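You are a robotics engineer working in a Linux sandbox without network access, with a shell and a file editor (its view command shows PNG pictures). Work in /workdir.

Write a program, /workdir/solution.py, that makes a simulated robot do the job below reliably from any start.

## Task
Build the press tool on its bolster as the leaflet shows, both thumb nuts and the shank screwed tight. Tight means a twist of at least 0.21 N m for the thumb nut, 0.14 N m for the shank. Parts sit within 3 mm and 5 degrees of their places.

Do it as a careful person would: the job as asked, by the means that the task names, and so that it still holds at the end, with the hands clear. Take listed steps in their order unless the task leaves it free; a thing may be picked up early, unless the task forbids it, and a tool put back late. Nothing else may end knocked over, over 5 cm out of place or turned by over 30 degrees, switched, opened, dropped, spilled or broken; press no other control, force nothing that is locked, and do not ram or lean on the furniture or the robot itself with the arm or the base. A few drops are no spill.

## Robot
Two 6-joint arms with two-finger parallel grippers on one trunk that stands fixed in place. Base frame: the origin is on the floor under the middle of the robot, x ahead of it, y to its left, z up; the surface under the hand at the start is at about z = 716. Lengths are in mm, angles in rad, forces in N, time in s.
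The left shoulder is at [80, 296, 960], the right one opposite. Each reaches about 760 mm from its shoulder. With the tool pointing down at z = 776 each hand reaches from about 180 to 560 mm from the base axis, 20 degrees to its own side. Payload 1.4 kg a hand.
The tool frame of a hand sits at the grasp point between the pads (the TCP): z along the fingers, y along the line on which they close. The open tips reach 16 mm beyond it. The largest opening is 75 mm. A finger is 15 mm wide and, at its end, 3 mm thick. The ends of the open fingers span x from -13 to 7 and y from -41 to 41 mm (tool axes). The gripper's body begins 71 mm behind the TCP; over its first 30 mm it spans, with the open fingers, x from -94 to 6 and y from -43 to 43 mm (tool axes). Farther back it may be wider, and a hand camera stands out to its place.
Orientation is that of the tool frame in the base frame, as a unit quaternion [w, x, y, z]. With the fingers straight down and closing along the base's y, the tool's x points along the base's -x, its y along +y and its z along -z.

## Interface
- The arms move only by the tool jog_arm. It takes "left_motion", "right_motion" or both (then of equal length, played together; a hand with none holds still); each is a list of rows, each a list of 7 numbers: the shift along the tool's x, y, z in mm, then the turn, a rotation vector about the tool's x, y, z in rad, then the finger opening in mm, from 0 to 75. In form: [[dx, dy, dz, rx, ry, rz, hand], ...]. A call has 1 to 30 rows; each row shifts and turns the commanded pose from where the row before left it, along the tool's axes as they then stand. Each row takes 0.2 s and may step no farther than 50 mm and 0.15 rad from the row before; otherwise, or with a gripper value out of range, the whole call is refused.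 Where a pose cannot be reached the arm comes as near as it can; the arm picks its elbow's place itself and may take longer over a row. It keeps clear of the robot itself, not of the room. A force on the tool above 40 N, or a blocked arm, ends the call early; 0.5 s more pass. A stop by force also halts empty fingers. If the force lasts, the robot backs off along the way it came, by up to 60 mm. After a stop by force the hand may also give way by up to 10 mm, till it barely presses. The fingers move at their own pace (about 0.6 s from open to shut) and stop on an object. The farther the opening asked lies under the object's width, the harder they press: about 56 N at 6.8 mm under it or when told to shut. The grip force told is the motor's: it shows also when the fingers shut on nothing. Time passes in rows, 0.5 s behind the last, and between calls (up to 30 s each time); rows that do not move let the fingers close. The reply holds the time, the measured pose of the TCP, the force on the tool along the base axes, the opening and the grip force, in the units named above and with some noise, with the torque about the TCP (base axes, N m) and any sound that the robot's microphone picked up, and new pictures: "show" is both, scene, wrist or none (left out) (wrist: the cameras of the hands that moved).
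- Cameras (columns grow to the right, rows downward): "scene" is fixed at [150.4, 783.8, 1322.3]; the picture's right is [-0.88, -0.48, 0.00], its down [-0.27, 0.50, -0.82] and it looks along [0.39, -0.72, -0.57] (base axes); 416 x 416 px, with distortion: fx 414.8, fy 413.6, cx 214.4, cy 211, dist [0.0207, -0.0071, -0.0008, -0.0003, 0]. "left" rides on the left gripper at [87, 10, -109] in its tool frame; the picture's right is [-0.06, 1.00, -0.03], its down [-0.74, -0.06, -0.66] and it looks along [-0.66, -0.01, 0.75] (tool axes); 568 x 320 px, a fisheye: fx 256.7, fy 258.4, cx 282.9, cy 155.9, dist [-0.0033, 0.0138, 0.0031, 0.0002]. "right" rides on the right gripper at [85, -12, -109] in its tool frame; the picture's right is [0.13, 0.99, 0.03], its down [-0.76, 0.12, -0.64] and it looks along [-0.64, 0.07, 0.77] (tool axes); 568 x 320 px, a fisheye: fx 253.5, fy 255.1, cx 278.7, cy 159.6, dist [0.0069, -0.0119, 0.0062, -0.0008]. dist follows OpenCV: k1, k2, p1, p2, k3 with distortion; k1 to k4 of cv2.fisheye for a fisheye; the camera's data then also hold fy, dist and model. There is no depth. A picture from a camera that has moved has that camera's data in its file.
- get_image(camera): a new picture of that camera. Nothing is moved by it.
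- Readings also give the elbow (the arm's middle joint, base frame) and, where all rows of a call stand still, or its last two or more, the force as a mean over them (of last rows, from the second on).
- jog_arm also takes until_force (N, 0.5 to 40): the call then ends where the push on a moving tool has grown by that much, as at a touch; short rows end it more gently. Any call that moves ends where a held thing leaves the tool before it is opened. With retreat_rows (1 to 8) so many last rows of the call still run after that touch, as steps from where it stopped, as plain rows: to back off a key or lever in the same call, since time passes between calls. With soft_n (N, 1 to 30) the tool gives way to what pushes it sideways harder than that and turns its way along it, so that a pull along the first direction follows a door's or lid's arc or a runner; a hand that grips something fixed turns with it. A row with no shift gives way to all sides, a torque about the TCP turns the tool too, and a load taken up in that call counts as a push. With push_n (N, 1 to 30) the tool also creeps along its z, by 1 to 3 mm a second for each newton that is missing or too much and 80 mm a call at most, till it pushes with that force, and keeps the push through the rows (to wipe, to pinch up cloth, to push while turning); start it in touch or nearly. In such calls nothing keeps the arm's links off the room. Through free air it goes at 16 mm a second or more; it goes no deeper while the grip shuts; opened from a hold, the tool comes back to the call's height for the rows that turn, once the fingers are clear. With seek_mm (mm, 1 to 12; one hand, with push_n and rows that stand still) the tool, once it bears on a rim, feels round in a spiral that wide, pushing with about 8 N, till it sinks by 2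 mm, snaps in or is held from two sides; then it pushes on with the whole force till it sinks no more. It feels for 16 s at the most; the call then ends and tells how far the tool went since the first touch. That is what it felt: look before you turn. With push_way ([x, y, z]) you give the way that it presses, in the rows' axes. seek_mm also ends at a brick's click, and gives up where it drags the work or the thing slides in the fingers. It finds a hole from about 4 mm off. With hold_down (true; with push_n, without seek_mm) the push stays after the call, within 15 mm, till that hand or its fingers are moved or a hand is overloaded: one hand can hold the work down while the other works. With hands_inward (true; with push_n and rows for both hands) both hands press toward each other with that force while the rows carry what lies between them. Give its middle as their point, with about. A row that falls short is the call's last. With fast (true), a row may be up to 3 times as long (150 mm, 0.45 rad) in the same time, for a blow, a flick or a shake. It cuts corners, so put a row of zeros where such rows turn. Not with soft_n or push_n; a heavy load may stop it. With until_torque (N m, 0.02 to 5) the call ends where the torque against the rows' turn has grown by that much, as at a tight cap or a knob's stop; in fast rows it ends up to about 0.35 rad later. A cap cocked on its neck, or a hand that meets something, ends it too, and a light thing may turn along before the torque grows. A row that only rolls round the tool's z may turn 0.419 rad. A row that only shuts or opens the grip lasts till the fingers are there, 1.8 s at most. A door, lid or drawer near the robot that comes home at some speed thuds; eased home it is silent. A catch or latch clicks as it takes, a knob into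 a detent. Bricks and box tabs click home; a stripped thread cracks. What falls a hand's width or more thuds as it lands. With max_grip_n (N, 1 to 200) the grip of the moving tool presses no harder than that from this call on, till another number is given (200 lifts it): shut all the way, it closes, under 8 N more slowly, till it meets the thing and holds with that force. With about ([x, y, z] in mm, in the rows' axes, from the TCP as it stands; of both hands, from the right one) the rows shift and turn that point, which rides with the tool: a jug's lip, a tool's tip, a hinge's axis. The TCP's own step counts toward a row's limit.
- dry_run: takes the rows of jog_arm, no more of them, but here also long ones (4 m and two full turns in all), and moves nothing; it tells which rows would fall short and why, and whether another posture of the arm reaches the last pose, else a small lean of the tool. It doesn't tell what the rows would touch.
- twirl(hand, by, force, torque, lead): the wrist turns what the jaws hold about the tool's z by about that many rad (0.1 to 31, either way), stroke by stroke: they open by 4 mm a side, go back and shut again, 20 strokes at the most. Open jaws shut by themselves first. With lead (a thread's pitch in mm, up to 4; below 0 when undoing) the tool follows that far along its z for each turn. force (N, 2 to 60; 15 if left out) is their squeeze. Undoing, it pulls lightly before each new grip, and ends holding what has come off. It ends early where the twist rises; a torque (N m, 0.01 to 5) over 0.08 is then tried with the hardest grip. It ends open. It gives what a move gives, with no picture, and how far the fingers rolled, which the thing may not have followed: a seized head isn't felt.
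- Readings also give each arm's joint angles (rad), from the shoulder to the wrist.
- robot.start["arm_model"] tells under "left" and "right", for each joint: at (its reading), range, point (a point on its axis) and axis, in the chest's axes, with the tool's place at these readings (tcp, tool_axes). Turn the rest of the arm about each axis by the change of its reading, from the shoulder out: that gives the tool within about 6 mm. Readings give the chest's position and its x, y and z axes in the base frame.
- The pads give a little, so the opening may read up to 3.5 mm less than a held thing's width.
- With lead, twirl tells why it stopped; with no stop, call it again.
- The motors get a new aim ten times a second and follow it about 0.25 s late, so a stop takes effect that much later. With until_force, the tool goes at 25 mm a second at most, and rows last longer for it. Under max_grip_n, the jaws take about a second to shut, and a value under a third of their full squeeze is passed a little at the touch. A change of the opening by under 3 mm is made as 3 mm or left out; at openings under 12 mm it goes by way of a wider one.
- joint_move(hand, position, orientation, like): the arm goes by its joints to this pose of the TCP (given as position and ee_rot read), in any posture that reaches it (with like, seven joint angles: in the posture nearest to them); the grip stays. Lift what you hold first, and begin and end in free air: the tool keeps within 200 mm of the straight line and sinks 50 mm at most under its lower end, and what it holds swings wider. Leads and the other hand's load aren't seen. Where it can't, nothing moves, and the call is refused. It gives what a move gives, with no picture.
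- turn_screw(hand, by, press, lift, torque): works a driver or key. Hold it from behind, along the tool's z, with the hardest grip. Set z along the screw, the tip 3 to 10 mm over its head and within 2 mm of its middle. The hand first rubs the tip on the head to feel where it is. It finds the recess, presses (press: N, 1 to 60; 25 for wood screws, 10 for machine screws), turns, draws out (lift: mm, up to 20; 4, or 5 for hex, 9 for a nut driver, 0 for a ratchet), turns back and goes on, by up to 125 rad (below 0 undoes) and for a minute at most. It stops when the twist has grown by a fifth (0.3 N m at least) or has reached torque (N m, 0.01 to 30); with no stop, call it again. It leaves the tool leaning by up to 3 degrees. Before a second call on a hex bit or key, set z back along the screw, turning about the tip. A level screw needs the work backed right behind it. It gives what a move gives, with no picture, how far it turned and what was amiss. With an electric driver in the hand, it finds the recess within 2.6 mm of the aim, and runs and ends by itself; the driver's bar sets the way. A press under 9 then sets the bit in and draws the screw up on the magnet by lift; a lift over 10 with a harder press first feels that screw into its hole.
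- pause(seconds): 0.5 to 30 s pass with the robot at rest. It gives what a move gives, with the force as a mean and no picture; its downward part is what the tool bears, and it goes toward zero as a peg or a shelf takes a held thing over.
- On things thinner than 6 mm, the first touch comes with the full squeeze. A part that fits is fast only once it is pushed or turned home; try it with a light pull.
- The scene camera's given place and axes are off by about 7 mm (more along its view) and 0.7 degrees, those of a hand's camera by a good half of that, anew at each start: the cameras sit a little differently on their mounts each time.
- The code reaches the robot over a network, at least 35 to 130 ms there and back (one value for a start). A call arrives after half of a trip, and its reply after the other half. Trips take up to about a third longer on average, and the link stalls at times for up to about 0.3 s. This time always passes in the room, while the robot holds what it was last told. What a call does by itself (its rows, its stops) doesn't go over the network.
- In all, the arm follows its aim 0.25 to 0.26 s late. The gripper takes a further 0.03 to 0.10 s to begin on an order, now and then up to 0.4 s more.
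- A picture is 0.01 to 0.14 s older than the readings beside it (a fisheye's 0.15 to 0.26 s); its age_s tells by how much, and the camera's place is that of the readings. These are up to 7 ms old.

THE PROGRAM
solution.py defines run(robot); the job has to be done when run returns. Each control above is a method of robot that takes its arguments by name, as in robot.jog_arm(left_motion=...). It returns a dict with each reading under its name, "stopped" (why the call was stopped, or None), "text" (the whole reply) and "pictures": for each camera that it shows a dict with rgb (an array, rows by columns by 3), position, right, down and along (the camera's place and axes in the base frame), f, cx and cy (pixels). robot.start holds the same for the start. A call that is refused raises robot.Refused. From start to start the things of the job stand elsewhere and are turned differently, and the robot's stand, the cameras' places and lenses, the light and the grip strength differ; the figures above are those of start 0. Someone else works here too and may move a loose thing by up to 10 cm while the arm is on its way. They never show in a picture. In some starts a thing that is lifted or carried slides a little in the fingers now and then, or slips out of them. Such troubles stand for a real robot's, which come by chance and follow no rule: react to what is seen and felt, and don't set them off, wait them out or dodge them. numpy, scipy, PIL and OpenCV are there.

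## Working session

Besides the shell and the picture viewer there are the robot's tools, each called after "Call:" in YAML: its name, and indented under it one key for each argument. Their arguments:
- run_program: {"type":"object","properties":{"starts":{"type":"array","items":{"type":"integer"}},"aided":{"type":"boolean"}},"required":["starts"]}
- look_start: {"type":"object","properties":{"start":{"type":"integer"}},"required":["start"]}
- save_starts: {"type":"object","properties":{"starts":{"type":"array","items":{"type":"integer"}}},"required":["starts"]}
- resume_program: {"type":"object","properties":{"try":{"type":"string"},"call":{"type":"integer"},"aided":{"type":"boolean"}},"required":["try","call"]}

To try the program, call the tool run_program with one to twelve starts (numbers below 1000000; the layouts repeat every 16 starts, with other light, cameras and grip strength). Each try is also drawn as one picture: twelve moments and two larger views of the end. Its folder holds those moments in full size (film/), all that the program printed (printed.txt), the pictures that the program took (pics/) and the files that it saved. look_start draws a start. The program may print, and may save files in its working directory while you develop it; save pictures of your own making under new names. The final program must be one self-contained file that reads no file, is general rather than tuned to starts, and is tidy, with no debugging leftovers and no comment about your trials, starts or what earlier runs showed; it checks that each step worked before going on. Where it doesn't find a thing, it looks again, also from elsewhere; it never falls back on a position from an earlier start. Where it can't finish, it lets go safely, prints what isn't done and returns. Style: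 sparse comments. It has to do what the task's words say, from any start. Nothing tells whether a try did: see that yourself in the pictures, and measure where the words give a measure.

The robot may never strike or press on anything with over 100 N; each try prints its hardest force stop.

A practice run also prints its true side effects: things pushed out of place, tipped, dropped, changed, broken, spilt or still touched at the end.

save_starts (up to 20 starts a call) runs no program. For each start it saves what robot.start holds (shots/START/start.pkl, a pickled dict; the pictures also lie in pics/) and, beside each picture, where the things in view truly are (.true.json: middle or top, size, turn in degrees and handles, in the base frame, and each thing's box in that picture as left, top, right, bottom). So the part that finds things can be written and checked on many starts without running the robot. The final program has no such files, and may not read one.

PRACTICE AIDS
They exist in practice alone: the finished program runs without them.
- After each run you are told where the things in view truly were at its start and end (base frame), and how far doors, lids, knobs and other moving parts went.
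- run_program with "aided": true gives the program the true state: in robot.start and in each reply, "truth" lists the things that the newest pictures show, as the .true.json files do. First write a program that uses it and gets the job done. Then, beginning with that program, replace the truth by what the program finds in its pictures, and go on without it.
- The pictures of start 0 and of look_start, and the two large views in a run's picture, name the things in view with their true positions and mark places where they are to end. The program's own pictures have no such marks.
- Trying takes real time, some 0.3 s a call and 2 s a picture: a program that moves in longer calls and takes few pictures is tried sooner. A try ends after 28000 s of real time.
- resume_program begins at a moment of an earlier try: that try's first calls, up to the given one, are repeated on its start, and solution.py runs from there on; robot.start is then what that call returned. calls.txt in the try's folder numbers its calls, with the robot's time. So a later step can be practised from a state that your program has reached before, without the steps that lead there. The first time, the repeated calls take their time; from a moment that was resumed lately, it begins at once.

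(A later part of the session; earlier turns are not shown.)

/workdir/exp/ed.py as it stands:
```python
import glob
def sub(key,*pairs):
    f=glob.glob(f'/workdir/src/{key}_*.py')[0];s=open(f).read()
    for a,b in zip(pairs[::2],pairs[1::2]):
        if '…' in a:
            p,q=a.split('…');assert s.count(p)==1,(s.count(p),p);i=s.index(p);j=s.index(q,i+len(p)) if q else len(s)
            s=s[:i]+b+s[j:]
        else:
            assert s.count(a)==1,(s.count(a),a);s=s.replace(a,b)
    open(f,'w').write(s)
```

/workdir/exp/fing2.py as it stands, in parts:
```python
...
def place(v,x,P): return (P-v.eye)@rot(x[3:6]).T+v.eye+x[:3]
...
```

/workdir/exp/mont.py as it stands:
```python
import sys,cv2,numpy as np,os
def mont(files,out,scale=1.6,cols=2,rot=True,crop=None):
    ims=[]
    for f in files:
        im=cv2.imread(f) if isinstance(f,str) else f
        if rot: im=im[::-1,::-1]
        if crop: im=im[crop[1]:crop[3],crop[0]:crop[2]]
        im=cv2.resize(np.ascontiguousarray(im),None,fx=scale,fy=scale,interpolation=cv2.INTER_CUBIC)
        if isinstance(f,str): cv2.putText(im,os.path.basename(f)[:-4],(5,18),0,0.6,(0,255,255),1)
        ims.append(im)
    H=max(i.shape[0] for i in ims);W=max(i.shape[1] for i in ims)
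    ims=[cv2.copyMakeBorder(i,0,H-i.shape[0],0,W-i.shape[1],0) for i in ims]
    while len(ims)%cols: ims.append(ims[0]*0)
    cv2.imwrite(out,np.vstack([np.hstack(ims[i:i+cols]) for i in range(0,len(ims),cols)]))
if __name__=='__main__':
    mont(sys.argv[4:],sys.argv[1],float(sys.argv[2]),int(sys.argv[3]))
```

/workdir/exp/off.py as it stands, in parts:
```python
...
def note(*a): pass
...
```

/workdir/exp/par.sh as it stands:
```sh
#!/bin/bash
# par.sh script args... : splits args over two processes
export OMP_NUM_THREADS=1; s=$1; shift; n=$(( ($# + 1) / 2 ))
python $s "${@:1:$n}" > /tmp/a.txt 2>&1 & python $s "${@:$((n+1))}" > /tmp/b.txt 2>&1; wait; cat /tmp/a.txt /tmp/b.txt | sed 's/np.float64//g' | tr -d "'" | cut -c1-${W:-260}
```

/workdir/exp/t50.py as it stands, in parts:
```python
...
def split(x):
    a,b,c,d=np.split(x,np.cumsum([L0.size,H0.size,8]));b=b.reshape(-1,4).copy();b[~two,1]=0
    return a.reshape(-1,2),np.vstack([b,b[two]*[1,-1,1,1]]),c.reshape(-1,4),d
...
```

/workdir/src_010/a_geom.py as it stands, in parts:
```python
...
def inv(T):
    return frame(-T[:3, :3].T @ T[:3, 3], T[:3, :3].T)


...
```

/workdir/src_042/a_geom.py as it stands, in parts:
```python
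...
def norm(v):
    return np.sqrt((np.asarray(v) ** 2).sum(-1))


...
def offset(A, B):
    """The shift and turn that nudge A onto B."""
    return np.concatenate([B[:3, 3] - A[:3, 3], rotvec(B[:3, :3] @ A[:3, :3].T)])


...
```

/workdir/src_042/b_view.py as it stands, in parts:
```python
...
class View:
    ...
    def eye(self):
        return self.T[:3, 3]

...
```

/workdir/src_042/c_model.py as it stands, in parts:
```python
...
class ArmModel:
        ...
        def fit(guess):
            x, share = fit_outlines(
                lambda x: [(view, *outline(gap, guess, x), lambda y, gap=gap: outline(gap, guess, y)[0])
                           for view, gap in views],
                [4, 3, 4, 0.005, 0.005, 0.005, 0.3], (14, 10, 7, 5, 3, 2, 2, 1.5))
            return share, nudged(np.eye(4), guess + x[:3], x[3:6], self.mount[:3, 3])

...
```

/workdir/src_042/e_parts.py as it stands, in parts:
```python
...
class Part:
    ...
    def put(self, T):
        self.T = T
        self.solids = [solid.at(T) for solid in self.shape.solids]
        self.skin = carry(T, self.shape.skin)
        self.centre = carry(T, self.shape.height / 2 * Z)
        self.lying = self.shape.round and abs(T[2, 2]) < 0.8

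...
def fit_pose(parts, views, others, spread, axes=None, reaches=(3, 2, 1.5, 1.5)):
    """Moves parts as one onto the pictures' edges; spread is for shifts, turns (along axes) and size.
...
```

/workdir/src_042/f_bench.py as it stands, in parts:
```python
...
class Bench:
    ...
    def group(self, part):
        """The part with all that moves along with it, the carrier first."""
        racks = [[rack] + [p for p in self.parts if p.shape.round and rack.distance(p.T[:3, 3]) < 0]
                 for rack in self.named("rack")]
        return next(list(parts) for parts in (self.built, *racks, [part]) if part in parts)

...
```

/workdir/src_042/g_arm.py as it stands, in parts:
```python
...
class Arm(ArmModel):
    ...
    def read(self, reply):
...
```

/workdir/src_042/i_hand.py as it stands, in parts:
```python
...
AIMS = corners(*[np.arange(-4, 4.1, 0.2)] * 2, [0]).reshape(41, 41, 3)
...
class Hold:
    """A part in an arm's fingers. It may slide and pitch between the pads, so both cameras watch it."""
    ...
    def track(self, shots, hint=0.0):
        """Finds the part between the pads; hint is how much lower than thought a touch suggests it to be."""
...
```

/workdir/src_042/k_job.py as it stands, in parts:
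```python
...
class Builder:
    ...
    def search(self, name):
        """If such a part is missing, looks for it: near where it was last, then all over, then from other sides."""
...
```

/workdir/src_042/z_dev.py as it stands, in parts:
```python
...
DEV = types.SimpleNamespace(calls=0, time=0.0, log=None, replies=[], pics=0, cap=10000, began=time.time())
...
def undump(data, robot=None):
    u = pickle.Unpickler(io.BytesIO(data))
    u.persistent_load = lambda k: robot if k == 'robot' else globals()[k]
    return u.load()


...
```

```bash
cd /workdir/exp && export OMP_NUM_THREADS=1; R=../runs/042_start290; UP=5 python v1.py 30 380 $R/0431_grip.pkl $R/0440_sight.pkl $R/0448_sight.pkl $R/0550_sight.pkl; cat v1.py | head -40; cat ../src/e_parts.py
```

```text
# usage: v1.py mm size files... : raw + overlay of sight/grip/seen dumps (all shots)
exec(open('/workdir/exp/off.py').read())
mm,size=int(sys.argv[1]),int(sys.argv[2]);ims=[]
for f in sys.argv[3:]:
    d=undump(open(f,'rb').read());shots,parts,part=d[:3]
    body=list(d[3].body) if len(d)>3 else []
    ps=[part]+[p for p in body if p is not part]
    for shot in (shots if isinstance(shots,list) else [shots])[int(os.environ.get('W',0)):]:
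        c=part.T[:3,3]+float(os.environ.get('UP',5))*Z;r=mm*256/norm(shot.eye-c)
        for q in ([],ps):
            ims.append(cv2.resize(overlay(shot,q,size/2/r,c,r,cols=[(0,255,255)]+[(255,0,255)]*30),(size,size))[::-1,::-1])
cv2.imwrite('/workdir/pics/v1.png',np.vstack([np.hstack(ims[0::2]),np.hstack(ims[1::2])]) if len(ims)>2 else np.hstack(ims))
# ---------------------------------------------------------------- the parts

def row(*items):
    """(x, diameter, bottom, top) items, mirrored along a plate's middle line."""
    return [(side * x, 0, *rest) for x, *rest in items for side in ((1, -1) if x else (1,))]


# Sizes hold for a set of size 1. The first block or round is the piece that has the colour.
Kind = namedtuple("Kind", "count colour blocks rounds bores bevel", defaults=[0.0])
DOWEL_X, PILLAR_X, PUNCH_X = 38, 68, 19
RACK_SLOTS = [("dowel", -78), ("dowel", -26), ("pillar", 26), ("pillar", 78)]
RACK_ROW, RACK_FLOOR = 28, 4
KINDS = {
    "bolster": Kind(1, "grey", [(184, 90, 0, 22)], [], row((PILLAR_X, 16.4, 4, 22), (DOWEL_X, 10.4, 4, 22))),
    "punch plate": Kind(1, "blue", [(176, 48, 0, 14)], row((DOWEL_X, 7.8, 14, 48)),
                        row((PILLAR_X, 23.6, 0, 14), (PUNCH_X, 8.2, 0, 14), (0, 12.2, 0, 14)), 0.8),
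    "die plate": Kind(1, "grey", [(104, 48, 0, 14)], [],
                      row((DOWEL_X, 10.6, 0, 14), (PUNCH_X, 8.5, 0, 14), (0, 12.5, 0, 14))),
    "stripper plate": Kind(1, "red", [(104, 48, 0, 10)], [],
                           row((DOWEL_X, 10.6, 0, 10), (PUNCH_X, 9.5, 0, 10), (0, 13.5, 0, 10))),
    "head plate": Kind(1, "black", [(100, 48, 0, 12)], [], row((DOWEL_X, 8.9, 0, 12), (0, 10.1, 0, 12))),
    "spring": Kind(2, "green", [], row((0, 27, 0, 44)), row((0, 18.8, 0, 43)), 1.5),
    "bush": Kind(2, "gold", [], row((0, 22.6, 5.5, 19.5), (0, 17.5, 19.5, 24), (0, 30.2, 0, 5.5)),
                 row((0, 16.2, 0, 24)), 0.7),
    "spacer": Kind(2, "gold", [], row((0, 22, 0, 10)), row((0, 10.6, 0, 10)), 0.8),
    "thumb nut": Kind(2, "grey", [], row((0, 27.5, 4.8, 15.6), (0, 18.5, 0, 4.8)), row((0, 8.9, 0, 15.6)), 0.8),
    "thin punch": Kind(2, "black", [], row((0, 13.8, 38, 48), (0, 7.8, 0, 38)), []),
    "thick punch": Kind(1, "black", [], row((0, 17.8, 38, 48), (0, 11.8, 0, 38)), []),
    "shank": Kind(1, "grey", [], row((0, 24.8, 10, 54.2), (0, 24.7, 26, 32), (0, 9.3, 0, 10)), [], (1.4, 0, 0.7)),
    "dowel": Kind(2, "grey", [], row((0, 9.8, 0, 58)), [], 1.0),
    "pillar": Kind(2, "grey", [], row((0, 15.8, 0, 100)), [], 1.0),
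    "rack": Kind(1, "wood", [(204, 100, 0, 24)], [],
                 [(x, side * RACK_ROW, bore, RACK_FLOOR, 24)
                  for side, bores in ((1, (12, 10, 14, 10)), (-1, (12, 12, 18, 18)))
                  for (_, x), bore in zip(RACK_SLOTS, bores)]),
}


class Shape:
    """A part's form, standing on z = 0, made of blocks (length, width, bottom, top) and
    of rounds and bores (x, y, diameter, bottom, top)."""

    def __init__(self, kind, size):
        self.blocks = np.reshape(kind.blocks, (-1, 4)) * size
        self.rounds = np.reshape(kind.rounds, (-1, 5)) * size
        self.bores = np.reshape(kind.bores, (-1, 5)) * size
        self.solids, lines, skin = [], [], []
        for length, width, *levels in self.blocks:
            ends = corners((-length / 2, length / 2), (-width / 2, width / 2), levels)
            self.solids.append(Solid(ends))
            lines += [segment(a, b, 4) for a, b in itertools.combinations(ends, 2) if (a != b).sum() == 1]
            skin.append(corners(*(np.linspace(-a / 2, a / 2, int(a / 5)) for a in (length, width)), levels[1:]))
        for x, y, diameter, *levels in self.rounds:
            rim = spokes(16) * diameter / 2 + [x, y, 0]
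            self.solids.append(Solid(np.vstack([rim + z * Z for z in levels])))
            skin += [rim + z * Z for z in np.linspace(*levels, int(np.ptp(levels) / 7 + 2))]
        circles = [(x, y, diameter, z) for x, y, diameter, *levels in self.bores for z in levels]
        inset = 0.5 if len(self.bores) == 1 else 1.0
        for (x, y, diameter, bottom, top), bevel in zip(self.rounds, np.resize(kind.bevel, len(self.rounds))):
            circles += [(x, y, diameter - bevel, bottom + bevel / 2),
                        (x, y, diameter - 2 * inset * bevel, top - (1 - inset) * bevel)]
        for x, y, diameter, z in circles:
            out = spokes(int(8 + diameter))
            lines.append((out * diameter / 2 + [x, y, z], cross(Z, out)))
        self.points, self.tangents = (np.vstack(column) for column in zip(*lines))
        self.skin = np.vstack(skin + [self.points] * len(self.blocks))
        self.height = self.points[:, 2].max()
        self.sag = min(14, self.height / 4)  # room that is left under it, as it may slide in the fingers
        self.round = not len(self.blocks)
        self.width = self.rounds[0, 2] if self.round else self.blocks[0, 1]
        self.volume = (sum(length * width * (top - bottom) for length, width, bottom, top in self.blocks)
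                       + sum(sign * np.pi / 4 * diameter ** 2 * (top - bottom)
                             for sign, items in ((1, self.rounds), (-1, self.bores))
                             for *_, diameter, bottom, top in items))

    def outline(self, eye):
        """Points on the edges that show from eye, and their directions."""
        lines = [(self.points, self.tangents)]
        for x, y, diameter, bottom, top in self.rounds:
            to_eye = eye[:2] - [x, y]
            for sign in (1, -1):
                side = spokes(1, heading(to_eye) + sign * np.arccos(min(1, diameter / 2 / norm(to_eye))))[0]
                lines.append(segment(*(side * diameter / 2 + [x, y, z] for z in (bottom, top)), 3.5))
        points, tangents = (np.vstack(column) for column in zip(*lines))
        shown = ~np.any([solid.hides(eye, points + 0.8 * unit(eye - points), -0.05) for solid in self.solids], 0)
        return points[shown], tangents[shown]

    @cached_property
    def rests(self):
        """The poses in which it can lie on the bench: upright, on its side and upside down."""
        hull = Solid(np.vstack([solid.points for solid in self.solids]))
        sides = hull.planes[abs(hull.planes[:, 2]) < 0.5]
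        side = sides[np.argmax(sides[:, :3] @ hull.centre + sides[:, 3]), :3]
        down = np.array([norm(side[:2]), 0, side[2]]) if self.round else side
        turns = np.eye(3), rot(unit(cross(down, -Z)) * np.arccos(-down[2])), rot(np.pi * X)
        return [frame([*-(R @ hull.centre)[:2], -(hull.points @ R[2]).min()], R) for R in turns]


class Part:
    def __init__(self, name, shape, T):
        self.name, self.shape, self.colour = name, shape, KINDS[name].colour
        self.cue = "gleam" if self.colour == "gold" else self.colour
        self.put(T)

    def put(self, T):
        self.T = T
        self.solids = [solid.at(T) for solid in self.shape.solids]
        self.skin = carry(T, self.shape.skin)
        self.centre = carry(T, self.shape.height / 2 * Z)
        self.lying = self.shape.round and abs(T[2, 2]) < 0.8

    def at(self, T):
        return Part(self.name, self.shape, T)

    def distance(self, points):
        return np.min([solid.distance(points) for solid in self.solids], 0)

    def gap_to(self, other):
        if norm(self.centre - other.centre) > 240:
            return np.inf
        return min(self.distance(other.skin).min(), other.distance(self.skin).min())

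    def outline(self, view, others):
        points, tangents = self.shape.outline(carry(inv(self.T), view.eye))
        points, tangents = carry(self.T, points), tangents @ self.T[:3, :3].T
        seen = view.sees(points + 0.8 * unit(view.eye - points), [s for p in others if p is not self for s in p.solids])
        return points[seen], tangents[seen]

    def rims(self, view, others):
        """The outline without the edges that run along the part's axis."""
        points, tangents = self.outline(view, others)
        across = abs(tangents @ self.T[:3, 2]) < 0.9
        return points[across], tangents[across]

    def ending(self, view, others, shifts):
        """For a plain round part: how clearly its sides stop at its top, and its top at its sides, for each shift."""
        if len(self.solids) > 1 or not self.shape.round:
            return 0.0
        aside = np.outer([-1, 1], unit(cross(Z, view.eye - self.centre))) * self.shape.width
        merits = -max(0, view.agreement(*self.rims(view, others), aside + 2 * unit(aside)).min())
        for sign in (1, -1):
            middles = carry(self.T, np.outer(self.shape.height - sign * np.arange(1.5, 5), Z))
            points = (middles[:, None] + aside / 2).reshape(-1, 3)
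            points = points[view.sees(points)]
            merits = merits + 2 * sign * view.agreement(points, Z, shifts).clip(0)
        return merits

    def tint(self, view, others):
        """The share of its coloured piece that shows in that colour, unless it is bare metal."""
        if self.colour in ("grey", "gold"):
            return 0.0
        solid = self.solids[0]
        points = self.skin[abs(solid.distance(self.skin)) < 0.5] * 0.92 + 0.08 * solid.centre
        seen = view.sees(points + 2.5 * unit(view.eye - points), [s for p in others if p is not self for s in p.solids])
        return view.shows(self.colour, view.pixels(points[seen])[None]).mean() if seen.sum() > 3 else 0.0

    def stripe(self, view, others, shifts):
        """How far its colour runs along its axis and stops at its ends, for each shift."""
        points = carry(self.T, np.outer(np.arange(-10, self.shape.height + 10, 0.7), Z))
        beyond = self.distance(points) > 0
        seen = view.sees(points, [s for p in others if p is not self for s in p.solids])
        seen &= (~beyond | view.sees(points, self.solids)) & (abs(unit(points - view.eye) @ self.T[:3, 2]) < 0.8)
        return (abs(view.shows(self.colour, view.pixels(points + shifts[:, None])) - beyond) - 0.7) @ seen

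    def coloured(self, points):
        """Which of the points, seen from above, are on its coloured top; and that top's height."""
        level = self.solids[0].points[:, 2].max() - 1.5
        local = carry(inv(self.T), points * [1, 1, 0] + level * Z)
        on_top = self.shape.solids[0].distance(local) < 0
        for x, y, diameter, *_ in self.shape.bores:
            on_top &= norm(local[..., :2] - [x, y]) > diameter / 2
        return on_top, level


def move_all(parts, motion):
    for part in parts:
        part.put(motion @ part.T)


def joint_outline(parts, view, others):
    return [np.vstack(column) for column in zip(*(part.outline(view, {*parts, *others}) for part in parts))]


def best_shift(parts, views, others, radius, step=2.0, count=10):
    """The level shift within radius at which parts agree best with the pictures, and how well.

    count blank points are added to the outline, so that a short one counts for less.
    """
    steps = np.arange(-int(radius / step), int(radius / step) + 1) * step
    shifts, total = corners(steps, steps, [0]), np.zeros(len(steps) ** 2)
    for view in views:
        points, tangents = joint_outline(parts, view, others)
        total, count = total + view.agreement(points, tangents, shifts), count + len(points)
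        total += sum(part.stripe(view, others, shifts) for part in parts if part.lying and part.colour == "grey")
    best = np.argmax(total - 0.7 * norm(shifts))
    return total[best] / count, shifts[best]


def fit_pose(parts, views, others, spread, axes=None, reaches=(3, 2, 1.5, 1.5)):
    """Moves parts as one onto the pictures' edges; spread is for shifts, turns (along axes) and size.

    Returns the correction and the share of the outline that fits.
    """
    axes = frame(parts[0].T[:3, 3]) if axes is None else axes
    poses = [part.T for part in parts]

    def motion(x):
        return axes @ frame(x[:3], rot(x[3:6])) @ inv(axes)

    def outlines(x):
        for part, T in zip(parts, poses):
            part.put(motion(x) @ T)
        for view in views:
            points, tangents = joint_outline(parts, view, others)
            local = carry(inv(motion(x) @ axes), points)
            model = partial(lambda local, y: carry(motion(y) @ axes, local * (1 + y[6])), local)
            yield view, model(x), tangents, model

    x, share = fit_outlines(outlines, np.maximum(np.append(spread, 0)[:7], 1e-5), reaches)
    for part, T in zip(parts, poses):
        part.put(motion(x) @ T)
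    return x, share
```

View /workdir/pics/v1.png

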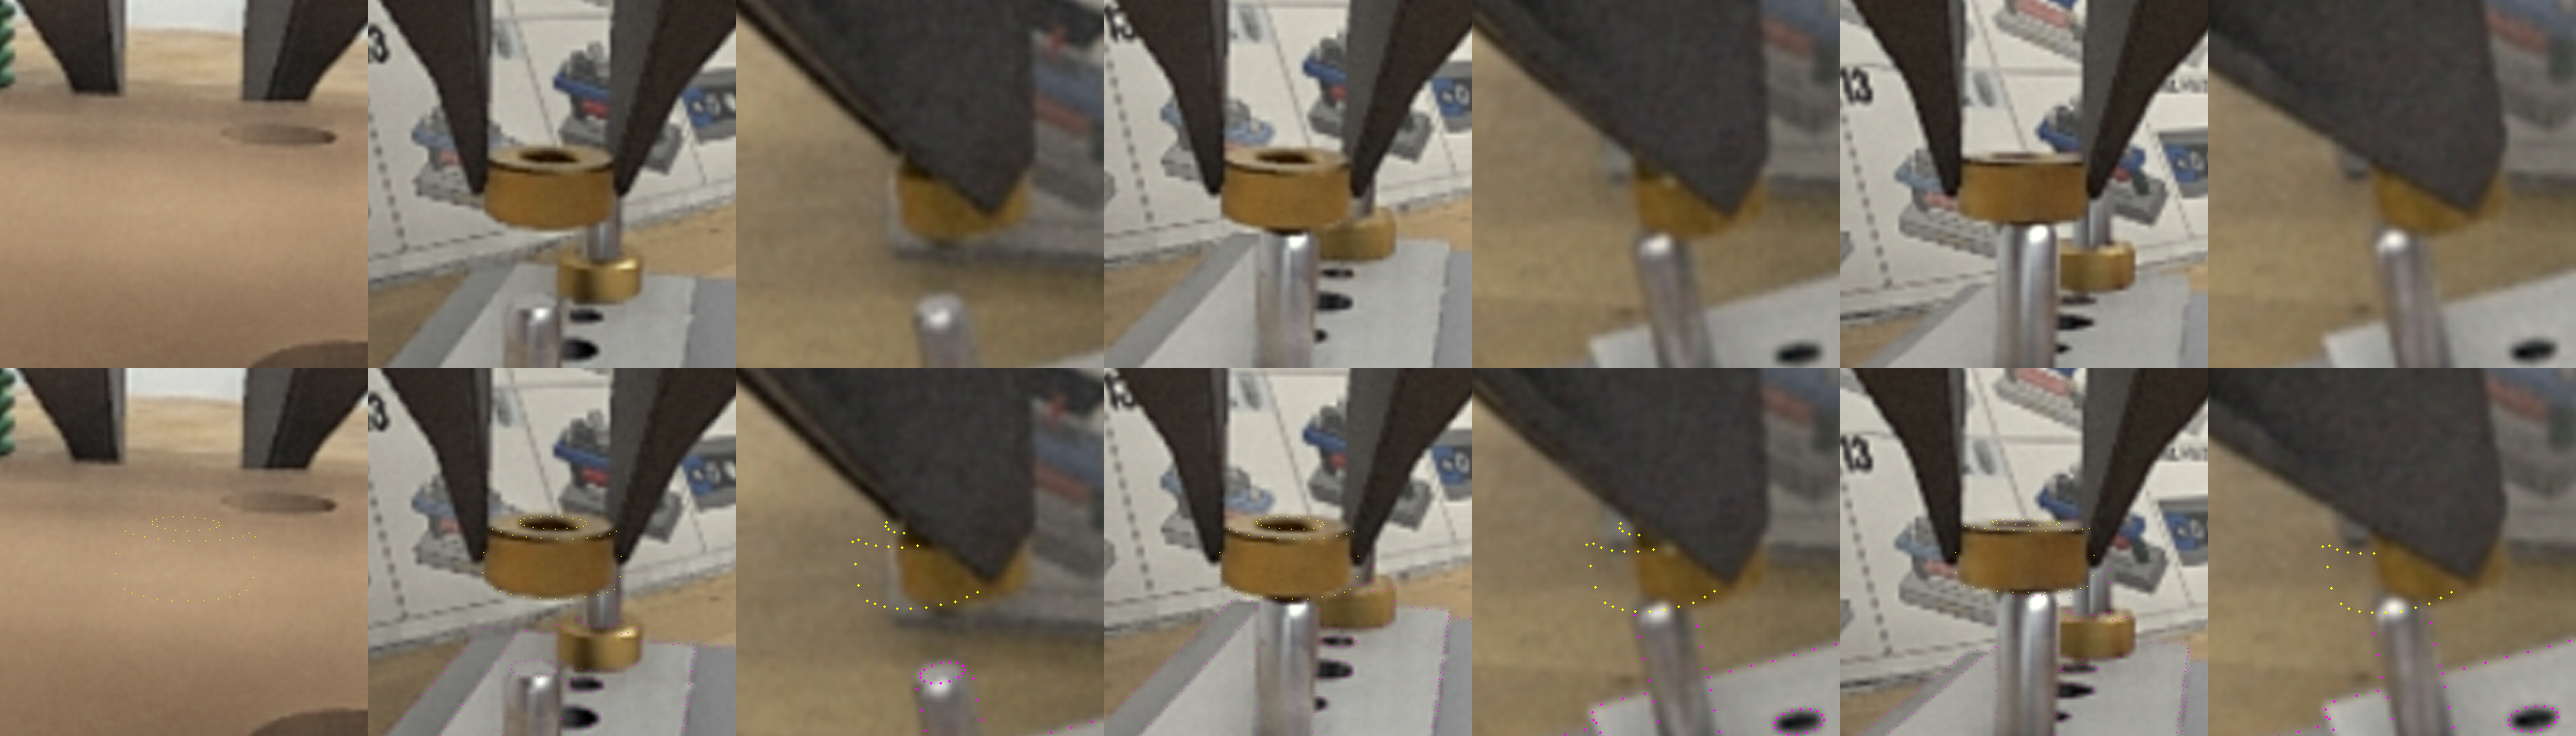

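```bash
cd /workdir/exp
cat > t120.py <<'EOF'
import glob,re,collections,numpy as np
S=collections.defaultdict(list)
for f in sorted(glob.glob('/workdir/runs/0[34][0289]_start*/log.txt')):
    if f.split('/')[-2][:3] not in('039','040','042'): continue
    L=open(f).read().splitlines();name=None
    for a,b in zip(L,L[1:]):
        m=re.search(r'GRIP ([a-z ]+) ',a)
        if m: name=m.group(1)
        if '  track' in a and ('SIGHT' in b):
            S[name].append((float(a.split()[-1]),f.split('/')[-2][-3:],int(a[1:].split()[0])))
for n,v in S.items():
    v.sort();low=collections.Counter(r for s,r,c in v if s<0.62)
    print(n,len(v),np.percentile([s for s,_,_ in v],[5,25,50]).round(2),dict(low))
EOF
python t120.py; sed -n '/def agreement/,/^    def /p;/^def fit_outlines/,/^$/p' ../src/b_view.py; sed -n '/^def fit_outlines/,$p' ../src/b_view.py | tail -28
```

```text
dowel 256 [0.56 0.69 0.76] {'276': 2, '263': 3, '289': 3, '303': 3, '285': 2, '287': 2, '295': 3, '291': 1, '257': 1, '274': 1, '280': 2, '300': 1, '284': 1, '282': 2}
die plate 72 [0.82 0.87 0.9 ] {}
spacer 325 [0.49 0.59 0.71] {'290': 92, '274': 6, '284': 2}
pillar 208 [0.65 0.71 0.77] {'261': 2, '295': 2, '276': 1, '291': 1, '302': 1}
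spring 193 [0.56 0.65 0.71] {'284': 2, '261': 4, '302': 2, '256': 2, '259': 1, '265': 1, '287': 1, '297': 1, '274': 1, '280': 2, '278': 1, '300': 1, '276': 1, '289': 2, '257': 1, '290': 1, '270': 1}
bush 185 [0.52 0.6  0.66] {'289': 5, '295': 3, '261': 6, '278': 3, '263': 2, '257': 1, '277': 4, '274': 1, '280': 4, '269': 4, '259': 5, '291': 4, '285': 2, '300': 1, '287': 3, '319': 1, '270': 2, '272': 1, '276': 2, '282': 1, '284': 1, '299': 1, '302': 1, '303': 1}
punch plate 356 [0.77 0.87 0.9 ] {'319': 1, '278': 1, '287': 2}
thin punch 215 [0.69 0.77 0.82] {'276': 1}
thick punch 108 [0.71 0.79 0.84] {}
head plate 43 [0.76 0.9  0.92] {}
thumb nut 197 [0.66 0.74 0.78] {'276': 1, '295': 2}
shank 100 [0.49 0.67 0.72] {'269': 6, '270': 1, '256': 2, '276': 2, '280': 1, '299': 1, '282': 1}
stripper plate 14 [0.87 0.94 0.96] {}
    def agreement(self, points, tangents, shifts, weights=1.0):
        """How well an outline follows the picture's edges, summed over its points, for each shift."""
        if not len(points):
            return np.zeros(len(shifts))
        across, down = self.normals(points, tangents)[1].T
        doubled = (np.array([across ** 2 - down ** 2, 2 * across * down]) * weights).T
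        return (self.sample(self.pixels(points + shifts[:, None]), self.grain) * doubled).sum((1, 2))

    def plan(self, corner, shape, z=0.0, step=1.0):
def fit_outlines(outlines, spread, reaches=(4, 3, 2, 1.5, 1.5)):
    """Fits parameters of zero mean and the given spread to the edges in pictures.


    outlines(x) lists (view, points, tangents, points as a function of x) for what is in sight at x.
    Returns x and the share of the outline that lies on edges.
    """
    spread = np.array(spread, float)
    x = np.zeros(len(spread))
    prior = np.diag(spread ** -2)
    for reach in reaches:
        slopes, misses, trusts = [], [], []
        for view, points, tangents, model in outlines(x):
            if len(points):
                pixels, normals = view.normals(points, tangents)
                miss, trust = view.edges(pixels, normals, reach)
                moved = view.pixels(np.array([model(x + d) for d in np.diag(spread * 1e-3)]))
                slopes.append(((moved - pixels) * normals).sum(-1).T / (spread * 1e-3))
                misses.append(miss)
                trusts.append(trust)
        if not slopes:
            return x, 0.0
        J, miss, trust = np.vstack(slopes), np.concatenate(misses), np.concatenate(trusts)
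        step = 0 * x
        for width in np.linspace(reach, 0.3 * reach, 5):
            weight = 2 * trust / (1 + ((miss - J @ step) / width) ** 2) ** 2
            step = solve((J.T * weight) @ J + prior, (J.T * weight) @ miss - prior @ x)
        x = x + step
    return x, np.mean(np.minimum(2 * trust, 1) * (abs(miss - J @ step) < 0.8))
```

```bash
cd /workdir/exp && cat > e92.py <<'EOF'
from ed import sub
sub('i', '''    def track(self, shots, hint=0.0):
        """Finds the part between the pads; hint is how much lower than thought a touch suggests it to be."""
        part, others''', '''    def track(self, shots, hint=0.0):
        """Finds the part between the pads; hint is how much lower than thought a touch suggests it to be."""
        share, T = self.match(shots, hint, 1.0)
        if share < 0.65 and shots[1:]:
            better, afresh = self.match(shots, hint, 0.1)
            note("  afresh", share, better, offset(T, afresh) * [1, 1, 1, 1e3, 1e3, 1e3])
            T = afresh if better > share + 0.12 else T
        self.part.put(T)
        self.arm.grasp = inv(shots[0].tool) @ T

    def match(self, shots, hint, faith):
        """How well the part fits the pictures, and in what pose; faith is the weight of its last known place."""
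        part, others''',
'''            odds -= len(points) * (0.015 * norm(surprises) + 0.008 * lever * abs(pitches)[:, None])''',
'''            odds -= len(points) * (0.015 * faith * norm(surprises) + 0.008 * lever * abs(pitches)[:, None])''',
'''        odds = -np.log1p(norm(surprises / [1, 1, depth ** 3]) ** 2) - 1.5 * np.log1p((pitches[:, None] / 0.02) ** 2)''',
'''        odds = (-faith * np.log1p(norm(surprises / [1, 1, depth ** 3]) ** 2)
                - 1.5 * np.log1p((pitches[:, None] / 0.02) ** 2))''',
'''        DEV.fit = fit_pose([part], shots, others, spread, pad, (2, 1.5, 1.2))
        self.arm.grasp = inv(tool) @ part.T
''', '''        _, share = DEV.fit = fit_pose([part], shots, others, spread, pad, (2, 1.5, 1.2))
''',
'''DEV.fit[1])

    def slide(''', '''DEV.fit[1])
        return share, part.T

    def slide(''')
EOF
python e92.py; cat > t121.py <<'EOF'
import off,re
from off import *
N=[]
off.note=lambda *a:N.append(a)
for run in sys.argv[1:]:
    d=glob.glob(f'/workdir/runs/0[34]?_start{run}')[-1]
    L=open(d+'/log.txt').read().splitlines();k=0
    for a,b in zip(L,L[1:]):
        if '  track' in a and 'SIGHT' in b and float(a.split()[-1])<0.66:
            c=int(a[1:].split()[0]);k+=1
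            if k>8 and k%10: continue
            shots,parts,part,seat=undump(open(f'{d}/{c:04d}_sight.pkl','rb').read())
            arm=shots[0].arm;bench=types.SimpleNamespace(parts=parts)
            h=Hold(bench,arm);N.clear();h.track(shots)
            for n in N:
                if n[0]=='  afresh' and (norm(n[3][:3])>1.2 or part.name=='spacer'): print(run,c,part.name,'%.2f %.2f'%n[1:3],n[3].round(1),'SWITCH'*int(n[2]>n[1]+0.12),flush=True)
EOF
export OMP_NUM_THREADS=1; timeout 560 ./par.sh t121.py $(ls ../runs | grep -E "^0(39|40|42)" | sed 's/.*start//')
```

```text
257 112 dowel 0.56 0.64 [ 3.2  3.2 -5.2 -1.2  1.5 -0. ] 
257 462 spring 0.63 0.67 [-0.5  0.9  1.3 -4.8 -2.9  0.1] 
257 554 bush 0.60 0.48 [  0.8   1.2   0.  -11.5   6.2   0.3] 
259 163 dowel 0.63 0.56 [ 2.7  5.  -7.2 -1.3  0.6 -0. ] 
259 488 spring 0.57 0.66 [ 0.1  2.5  2.3  3.7 -0.1 -0. ] 
259 522 bush 0.61 0.49 [  1.6  -1.9  -0.3 -25.7 -16.2   0.3] 
259 562 bush 0.58 0.41 [  0.7   1.4  -2.9 -14.1   7.6  -0.1] 
261 486 spring 0.57 0.49 [-1.6  0.8  0.1  6.2 11.3 -0. ] 
261 539 spring 0.62 0.57 [ 0.   0.7  1.8 -0.6 -0.1  0. ] 
261 592 bush 0.56 0.50 [  1.   -2.3  -0.8 -12.7  -3.5  -0. ] 
263 99 dowel 0.58 0.67 [-2.7 -0.8 -5.6  1.2 -2.   0.1] 
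263 109 dowel 0.48 0.75 [-3.6 -1.1 -5.7 -3.4 10.2  0. ] SWITCH
269 104 dowel 0.62 0.48 [ 0.1 -0.1 -1.7 -1.9 -2.1  0. ] 
269 1470 shank 0.44 0.47 [ 0.  -1.8 -0.2 -3.7  0.3  1.1] 
270 255 spacer 0.64 0.64 [0. 0. 0. 0. 0. 0.] 
270 464 spring 0.63 0.57 [-1.3  1.6  7.3  1.8  0.8  0.1] 
270 468 spring 0.62 0.65 [ 0.3 -0.2  6.9  5.4  4.  -0.1] 
274 880 spacer 0.48 0.73 [  2.6  -2.3  -0.9 -34.1 -36.5   0. ] SWITCH
274 887 spacer 0.52 0.67 [ 1.4 -1.2 -0.6  1.2  1.2  0. ] SWITCH
274 892 spacer 0.61 0.61 [0. 0. 0. 0. 0. 0.] 
274 898 spacer 0.57 0.73 [ 1.1 -0.9 -0.5  7.9  8.5  0. ] SWITCH
274 903 spacer 0.60 0.60 [0. 0. 0. 0. 0. 0.] 
274 938 spacer 0.60 0.56 [-1.   0.9  0.3  2.   2.1 -0. ] 
276 394 pillar 0.60 0.61 [ 0.   0.5 -3.1 14.   0.1  0.1] 
277 571 bush 0.61 0.63 [  0.6  -1.7   0.5 -12.4  -3.3   0. ] 
277 576 bush 0.64 0.62 [  0.8  -2.1  -0.1 -17.2  -4.4  -0.4] 
278 618 bush 0.49 0.48 [  0.5   2.   -5.4 -34.7   6.5   0.4] 
280 125 dowel 0.61 0.51 [-0.9 -1.4 -3.2 -2.   1.5  0. ] 
280 170 dowel 0.64 0.50 [-0.6 -1.2 -2.1  3.2 -2.2 -0. ] 
280 307 spacer 0.63 0.68 [-0.3 -0.5 -1.  -7.8  4.9  0. ] 
282 118 dowel 0.64 0.51 [ 2.4  1.9 -1.  -3.9  5.1  0. ] 
282 617 bush 0.60 0.65 [-0.9  0.9 -2.   3.2  2.3 -0.1] 
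282 657 bush 0.64 0.63 [ 0.7 -0.8 -0.8 -0.5 -0.4 -0.1] 
284 303 spacer 0.58 0.58 [0. 0. 0. 0. 0. 0.] 
284 307 spacer 0.56 0.56 [0. 0. 0. 0. 0. 0.] 
284 312 spacer 0.62 0.62 [0. 0. 0. 0. 0. 0.] 
285 155 dowel 0.63 0.69 [ 0.1  0.2 -1.5 -3.3  1.7  0. ] 
285 650 bush 0.60 0.50 [ 0.7  0.3  2.   4.7 -7.6  0.1] 
285 660 bush 0.55 0.46 [ 1.2  0.7  1.2  0.1  0.3 -0. ] 
285 697 bush 0.64 0.60 [ -1.   -0.7  -3.4   8.4 -13.4   0.6] 
289 182 dowel 0.52 0.55 [ 0.4 -0.3 -1.8 -2.3 -4.3  0. ] 
289 186 dowel 0.48 0.56 [ 3.4 -2.1 -4.2 -3.3 -6.   0. ] 
290 440 spacer 0.49 0.70 [  5.4  -4.8  -1.9 -19.9 -21.1  -0.1] SWITCH
290 444 spacer 0.53 0.66 [  5.6  -5.   -1.9 -10.2 -11.    0. ] SWITCH
290 448 spacer 0.52 0.72 [ 5.3 -4.5 -1.8  4.8  5.5 -0.2] SWITCH
290 458 spacer 0.56 0.74 [ 5.1 -4.8 -2.2  5.1  5.3  0.1] SWITCH
290 470 spacer 0.52 0.76 [ 5.8 -5.1 -1.7  4.7  5.   0. ] SWITCH
290 478 spacer 0.59 0.79 [ 5.8 -5.  -1.8 -4.4 -4.6 -0.2] SWITCH
290 488 spacer 0.56 0.84 [ 5.9 -5.2 -1.7  5.8  6.2  0. ] SWITCH
290 495 spacer 0.56 0.74 [  5.5  -5.1  -1.5 -17.8 -19.1  -0.1] SWITCH
290 510 spacer 0.62 0.67 [  6.4  -6.1  -1.5 -14.7 -15.9   0. ] 
290 590 spacer 0.62 0.75 [ 6.  -5.7 -0.8 -6.9 -7.4 -0.1] SWITCH
290 663 spacer 0.64 0.68 [ 6.1 -5.5 -0.4  7.6  8.2 -0.1] 
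290 733 spacer 0.64 0.64 [0. 0. 0. 0. 0. 0.] 
290 851 spacer 0.63 0.50 [-1.2  1.2 -0.1  1.1  1.1  0.1] 
290 942 spacer 0.55 0.62 [ 6.5 -5.9  0.2  1.9  2.  -0.1] 
290 1025 spacer 0.56 0.68 [ 6.3 -5.8  0.3  6.   6.2 -0. ] 
290 1087 spacer 0.57 0.60 [-0.8  0.8 -0.   0.4  0.5 -0.1] 
290 1142 spacer 0.50 0.39 [-4.2  3.9 -0.2 -3.6 -3.9 -0. ] 
290 1191 spacer 0.57 0.50 [ -5.1   4.6  -0.3 -22.9 -24.8  -0.2] 
291 100 dowel 0.64 0.34 [ 2.   1.4 -2.  -2.2  4.5  0.1] 
291 145 dowel 0.53 0.44 [ 0.2  0.3 -3.  -7.2  3.3  0.1] 
291 507 bush 0.62 0.57 [ 1.6 -2.5 -5.4  7.9  4.7 -0. ] 
295 112 dowel 0.52 0.63 [-2.8 -0.9 -4.4 -1.8  5.6  0.1] 
295 169 dowel 0.58 0.71 [ 1.8  1.1  2.1  3.3 -4.5 -0. ] SWITCH
295 376 pillar 0.63 0.71 [ 0.1  0.  -1.4 -0.1 -0.4  0. ] 
295 379 pillar 0.55 0.63 [ 0.5  0.1 -1.2 -0.5 -6.   0.4] 
295 623 bush 0.54 0.48 [ 0.9  2.3 -0.5 -3.2  1.6 -0. ] 
299 612 bush 0.62 0.53 [-0.8 -0.6  0.7  0.1  0.5  0. ] 
300 115 dowel 0.62 0.48 [ 4.3 -2.5  1.  -4.1 -7.4  0. ] 
300 280 spacer 0.62 0.64 [ 1.  -0.6 -0.7 -2.8 -4.8  0. ] 
300 675 bush 0.56 0.61 [-0.1 -0.5  1.1  0.2  0.  -0. ] 
302 385 pillar 0.61 0.65 [ 0.3 -1.9  2.1 -6.7 -0.9 -0.1] 
302 473 spring 0.52 0.64 [-0.7  0.9 -0.9  0.8  1.1 -0. ] SWITCH
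303 123 dowel 0.59 0.26 [ 3.1  2.2 -2.2  1.6 -2.5  0. ] 
303 175 dowel 0.54 0.66 [ 3.2 -1.4 -3.1 -2.4 -4.7 -0. ] 
```

```bash
cd /workdir/exp && cat > e93.py <<'EOF'
from ed import sub
sub('i', '''        if share < 0.65 and shots[1:]:''', '''        if share < 0.68 and shots[1:] and self.misses:''',
'better > share + 0.12', 'better > share + 0.1',
'''        self.spin, self.slid = np.eye(4), 0
''', '''        self.spin, self.slid, self.misses = np.eye(4), 0, 0
''',
'''                odds[mouth] *= 1 - 0.6 * np.exp(-(norm(AIMS - foot * [1, 1, 0]) / 0.9) ** 2)
''', '''                odds[mouth] *= 1 - 0.6 * np.exp(-(norm(AIMS - foot * [1, 1, 0]) / 0.9) ** 2)
                self.misses += 1
        seat.doubt *= 2
''', '''(1 + norm(AIMS / 0.8) ** 2) ** -2''', '''(1 + norm(AIMS / seat.doubt) ** 2) ** -2''')
sub('h', '''        self.force, self.stir, self.cost, self.homings = force, stir, cost, 0
''', '''        self.force, self.stir, self.cost = force, stir, cost
        self.homings, self.doubt = 0, 0.8
''')
EOF
python e93.py; cd ..; for s in 297 290 303 319; do ./sm 042 $s | grep " punch g" | cut -c1-1000; done; for s in 272 276 285; do ./sm 040 $s | grep " punch g" | cut -c1-1000; done
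```

```text
643 punch g-0.1 644 !! coarse 0.39 0.67 1 0 0 P(-1.1 -0.8 -7.3) P(0.2 1.3 -0.4) L4:14.3 P(-0.4 0.4 -0.7) L4:14 P(0.2 -0.1 -0.9) P(1.9 0.5 1.9) L4:10.2 P(-0.3 -0.5 0.1) 739 !! held up -10.9 9.6 9.9 9.7 2.5 5.3 5 4.2 P(-2.4 -1.7 -8.5) P(2 0.4 2.5) L4:8.3 P(-0.6 -0.2 0.3) 775 !! held up -12.8 9.6 9.9 9.9 2.2 6.5 6.4 6 P(-2.2 -1.8 -9.3) L4:14.4 P(0 -0.1 -0.7) P(-0.7 -1.1 0.0) L4:9 P(0.1 -0.5 0.1) 833 !! held up -12.2 9.8 9.8 9.7 2.3 6.3 6.2 5.8 P(-2 -1.8 -7.8) 852 TROUBLE the punch does not go in  L4:9.3 P(-0.1 -1.1 0.1) P(-0.3 0 -4.6) L6:0 S0.0(120.44 0.59 0) m0/0 e281.36
1764 punch g-0.2 L4:0.1
1787 punch g-0.2 1796 !! coarse 0.07 0.35 -5 8 0 1796 !! again 8.5 -6.1 0.8 -1.7 4.3 -3.9 1798 !! coarse 0.20 0.40 3 -5 0 1798 !! again 1.8 -0.1 -1.6 -1.7 3 0 1806 !! held up 44.4 35.5 22.8 8 3.2 21.4 12.1 11 8.4 7.7 1813 !! held up 44.6 9.8 20.5 13.8 13.2 5.4 10.4 9 1815 !! coarse 0.35 0.49 1 3 0 1820 !! held up 49.5 19.3 14 11 16.6 9.1 9 9.5 1828 !! held up 44.2 28.1 11.8 4.2 4.1 18.9 12.6 8.5 7.4 7.1 1834 !! held up 41.6 25.5 24.9 12.5 16.7 9.4 12.2 10.2 1841 !! held up 48 28.5 12.9 15.9 19.1 11 9.3 9.1 1847 !! held up 50.7 20.5 16 16 19.3 10.5 9.5 10.2 1854 !! held up 58.5 26.8 12.8 14 21.5 10 9.1 8.8 1862 !! held up 48.8 23 13.5 7.1 7.1 17 11.9 9.5 7.5 8.2 1868 !! held up 44.8 24.7 21.6 12.5 15.7 11.6 10.3 9.2 1876 !! held up 49.1 14.2 14.6 8 14.9 8.9 12.3 8.5 1882 !! held up 40.1 16.8 15.3 9.9 17.9 10.8 10 8.5 1888 !! held up 45 21.6 16.4 15.4 16.6 9.6 8.9 8.6 1894 !! held up 51.3 16.6 19.4 2.9 16.3 6.9 10.5 8 1902 !! held up 35.6 25.4 16.3 10.3 11.9 16.1 12.8 10.3 6.6 8.6 1917 !
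698 punch g-0.1 699 !! coarse 0.35 0.46 -2 -1 0 P(-2 -2.6 -12.8) L4:14 P(0.7 0.5 -0.9) L4:9.6 P(0.1 1.2 0.2) P(0.2 0.1 -0.5) P(0.3 -0.3 -0.4) 801 !! held up -7.5 -2.1 9.3 9.5 10.6 1.4 1.5 4.9 5 2.9 803 !! again -2.7 -1.7 -4.7 -6 1.9 1.9 805 !! again -0.2 2.1 1 -1 0.2 1 P(-3.5 -3.3 -8.8) P(0.8 1.2 0.2) P(-0.7 -0.3 0.5) P(0.1 -1.9 -13.5) S0.0(139.04 0.61 -0.7) m-1/0 e291.94
630 punch g-0.1 P(-2 -2.7 -9.7) 658 !! held up -2.3 5.2 6 6 5.1 4.2 4.4 4.6 P(-2.6 -2.6 -12.2) P(0.9 -0.6 -0.7) 718 !! held up -10.2 9.2 9.5 9.5 1.9 6.2 6.1 6.4 P(-1.4 -2.6 -10.7) L4:14.2 P(2.4 1.8 -0.8) L4:8.4 P(2.1 2.2 0.2) 779 !! held up -12.8 1.9 -7.1 9.7 9.7 9.7 1 2.3 4.2 3.9 3.8 3.8 P(-3 -3.1 -12.1) L4:14.4 P(0.5 0.9 -0.8) L4:14 P(0.8 -0.3 -0.6) L4:14.8 P(1.5 -0.2 -0.9) P(-0.1 -0.7 -4.2) L6:0.4 S0.5(147.65 0.61 0.3) m0/0 e283.42
749 punch g0.1 P(-2.9 -1.4 -6.4) P(-0.5 0.5 -0.0) L4:8.7 P(1.3 4.2 -1.9) P(0.4 1.2 1.1) L4:13.5 P(-0.4 -1.1 -1.3) L4:8.9 P(-0.6 -1.1 -0.3) 848 !! held up -11.1 -4.8 6.5 4.1 11.6 3 1.4 2.7 1.5 4.6 P(-2.3 -3.8 -7.5) L4:-0.4 P(-1 -0.9 -14.7) S0.0(123.44 0.61 -0.7) m0/-1 e283.49
653 punch g-0.2 662 !! again 3.3 -0.5 3.1 3 -3.6 -0.9 P(-1.2 -0.3 -7.8) P(-1.7 1.2 0.2) L4:14.6 P(1.2 -0.4 -1.0) P(-0.6 -1 0.3) P(-1.4 -0.1 -0.1) P(-1 -0.6 -0.3) L4:0.7 P(-1.7 -0.1 -14.8) S0.0(208.10 0.61 -0.1) m0/0 e302.92
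723 punch g0.1 P(-1.6 -0.5 -3.9) L4:11.6 P(-0.2 1 -0.4) 771 !! again -0.3 -0.4 6.5 -2.1 3 -1.1 P(-0.9 -0.4 -0.2) L4:10.4 P(1.4 1 -0.5) L4:9.9 P(-1 0.3 -0.8) P(0 0.4 2.5) L4:14.6 P(0.3 -0.4 -0.8) L4:14.7 P(-1.9 -0.4 -0.8) L4:8.4 P(-0.8 -3.2 0.1) L4:14.4 P(-0.4 0.4 -0.9) L4:14.4 P(-0.5 0.3 -1.2) P(-0.1 -0.5 0.2) L4:1.2 P(-1.1 1.4 -13.1) S0.0(244.60 0.62 -0.8) m0/1 e332.35
```

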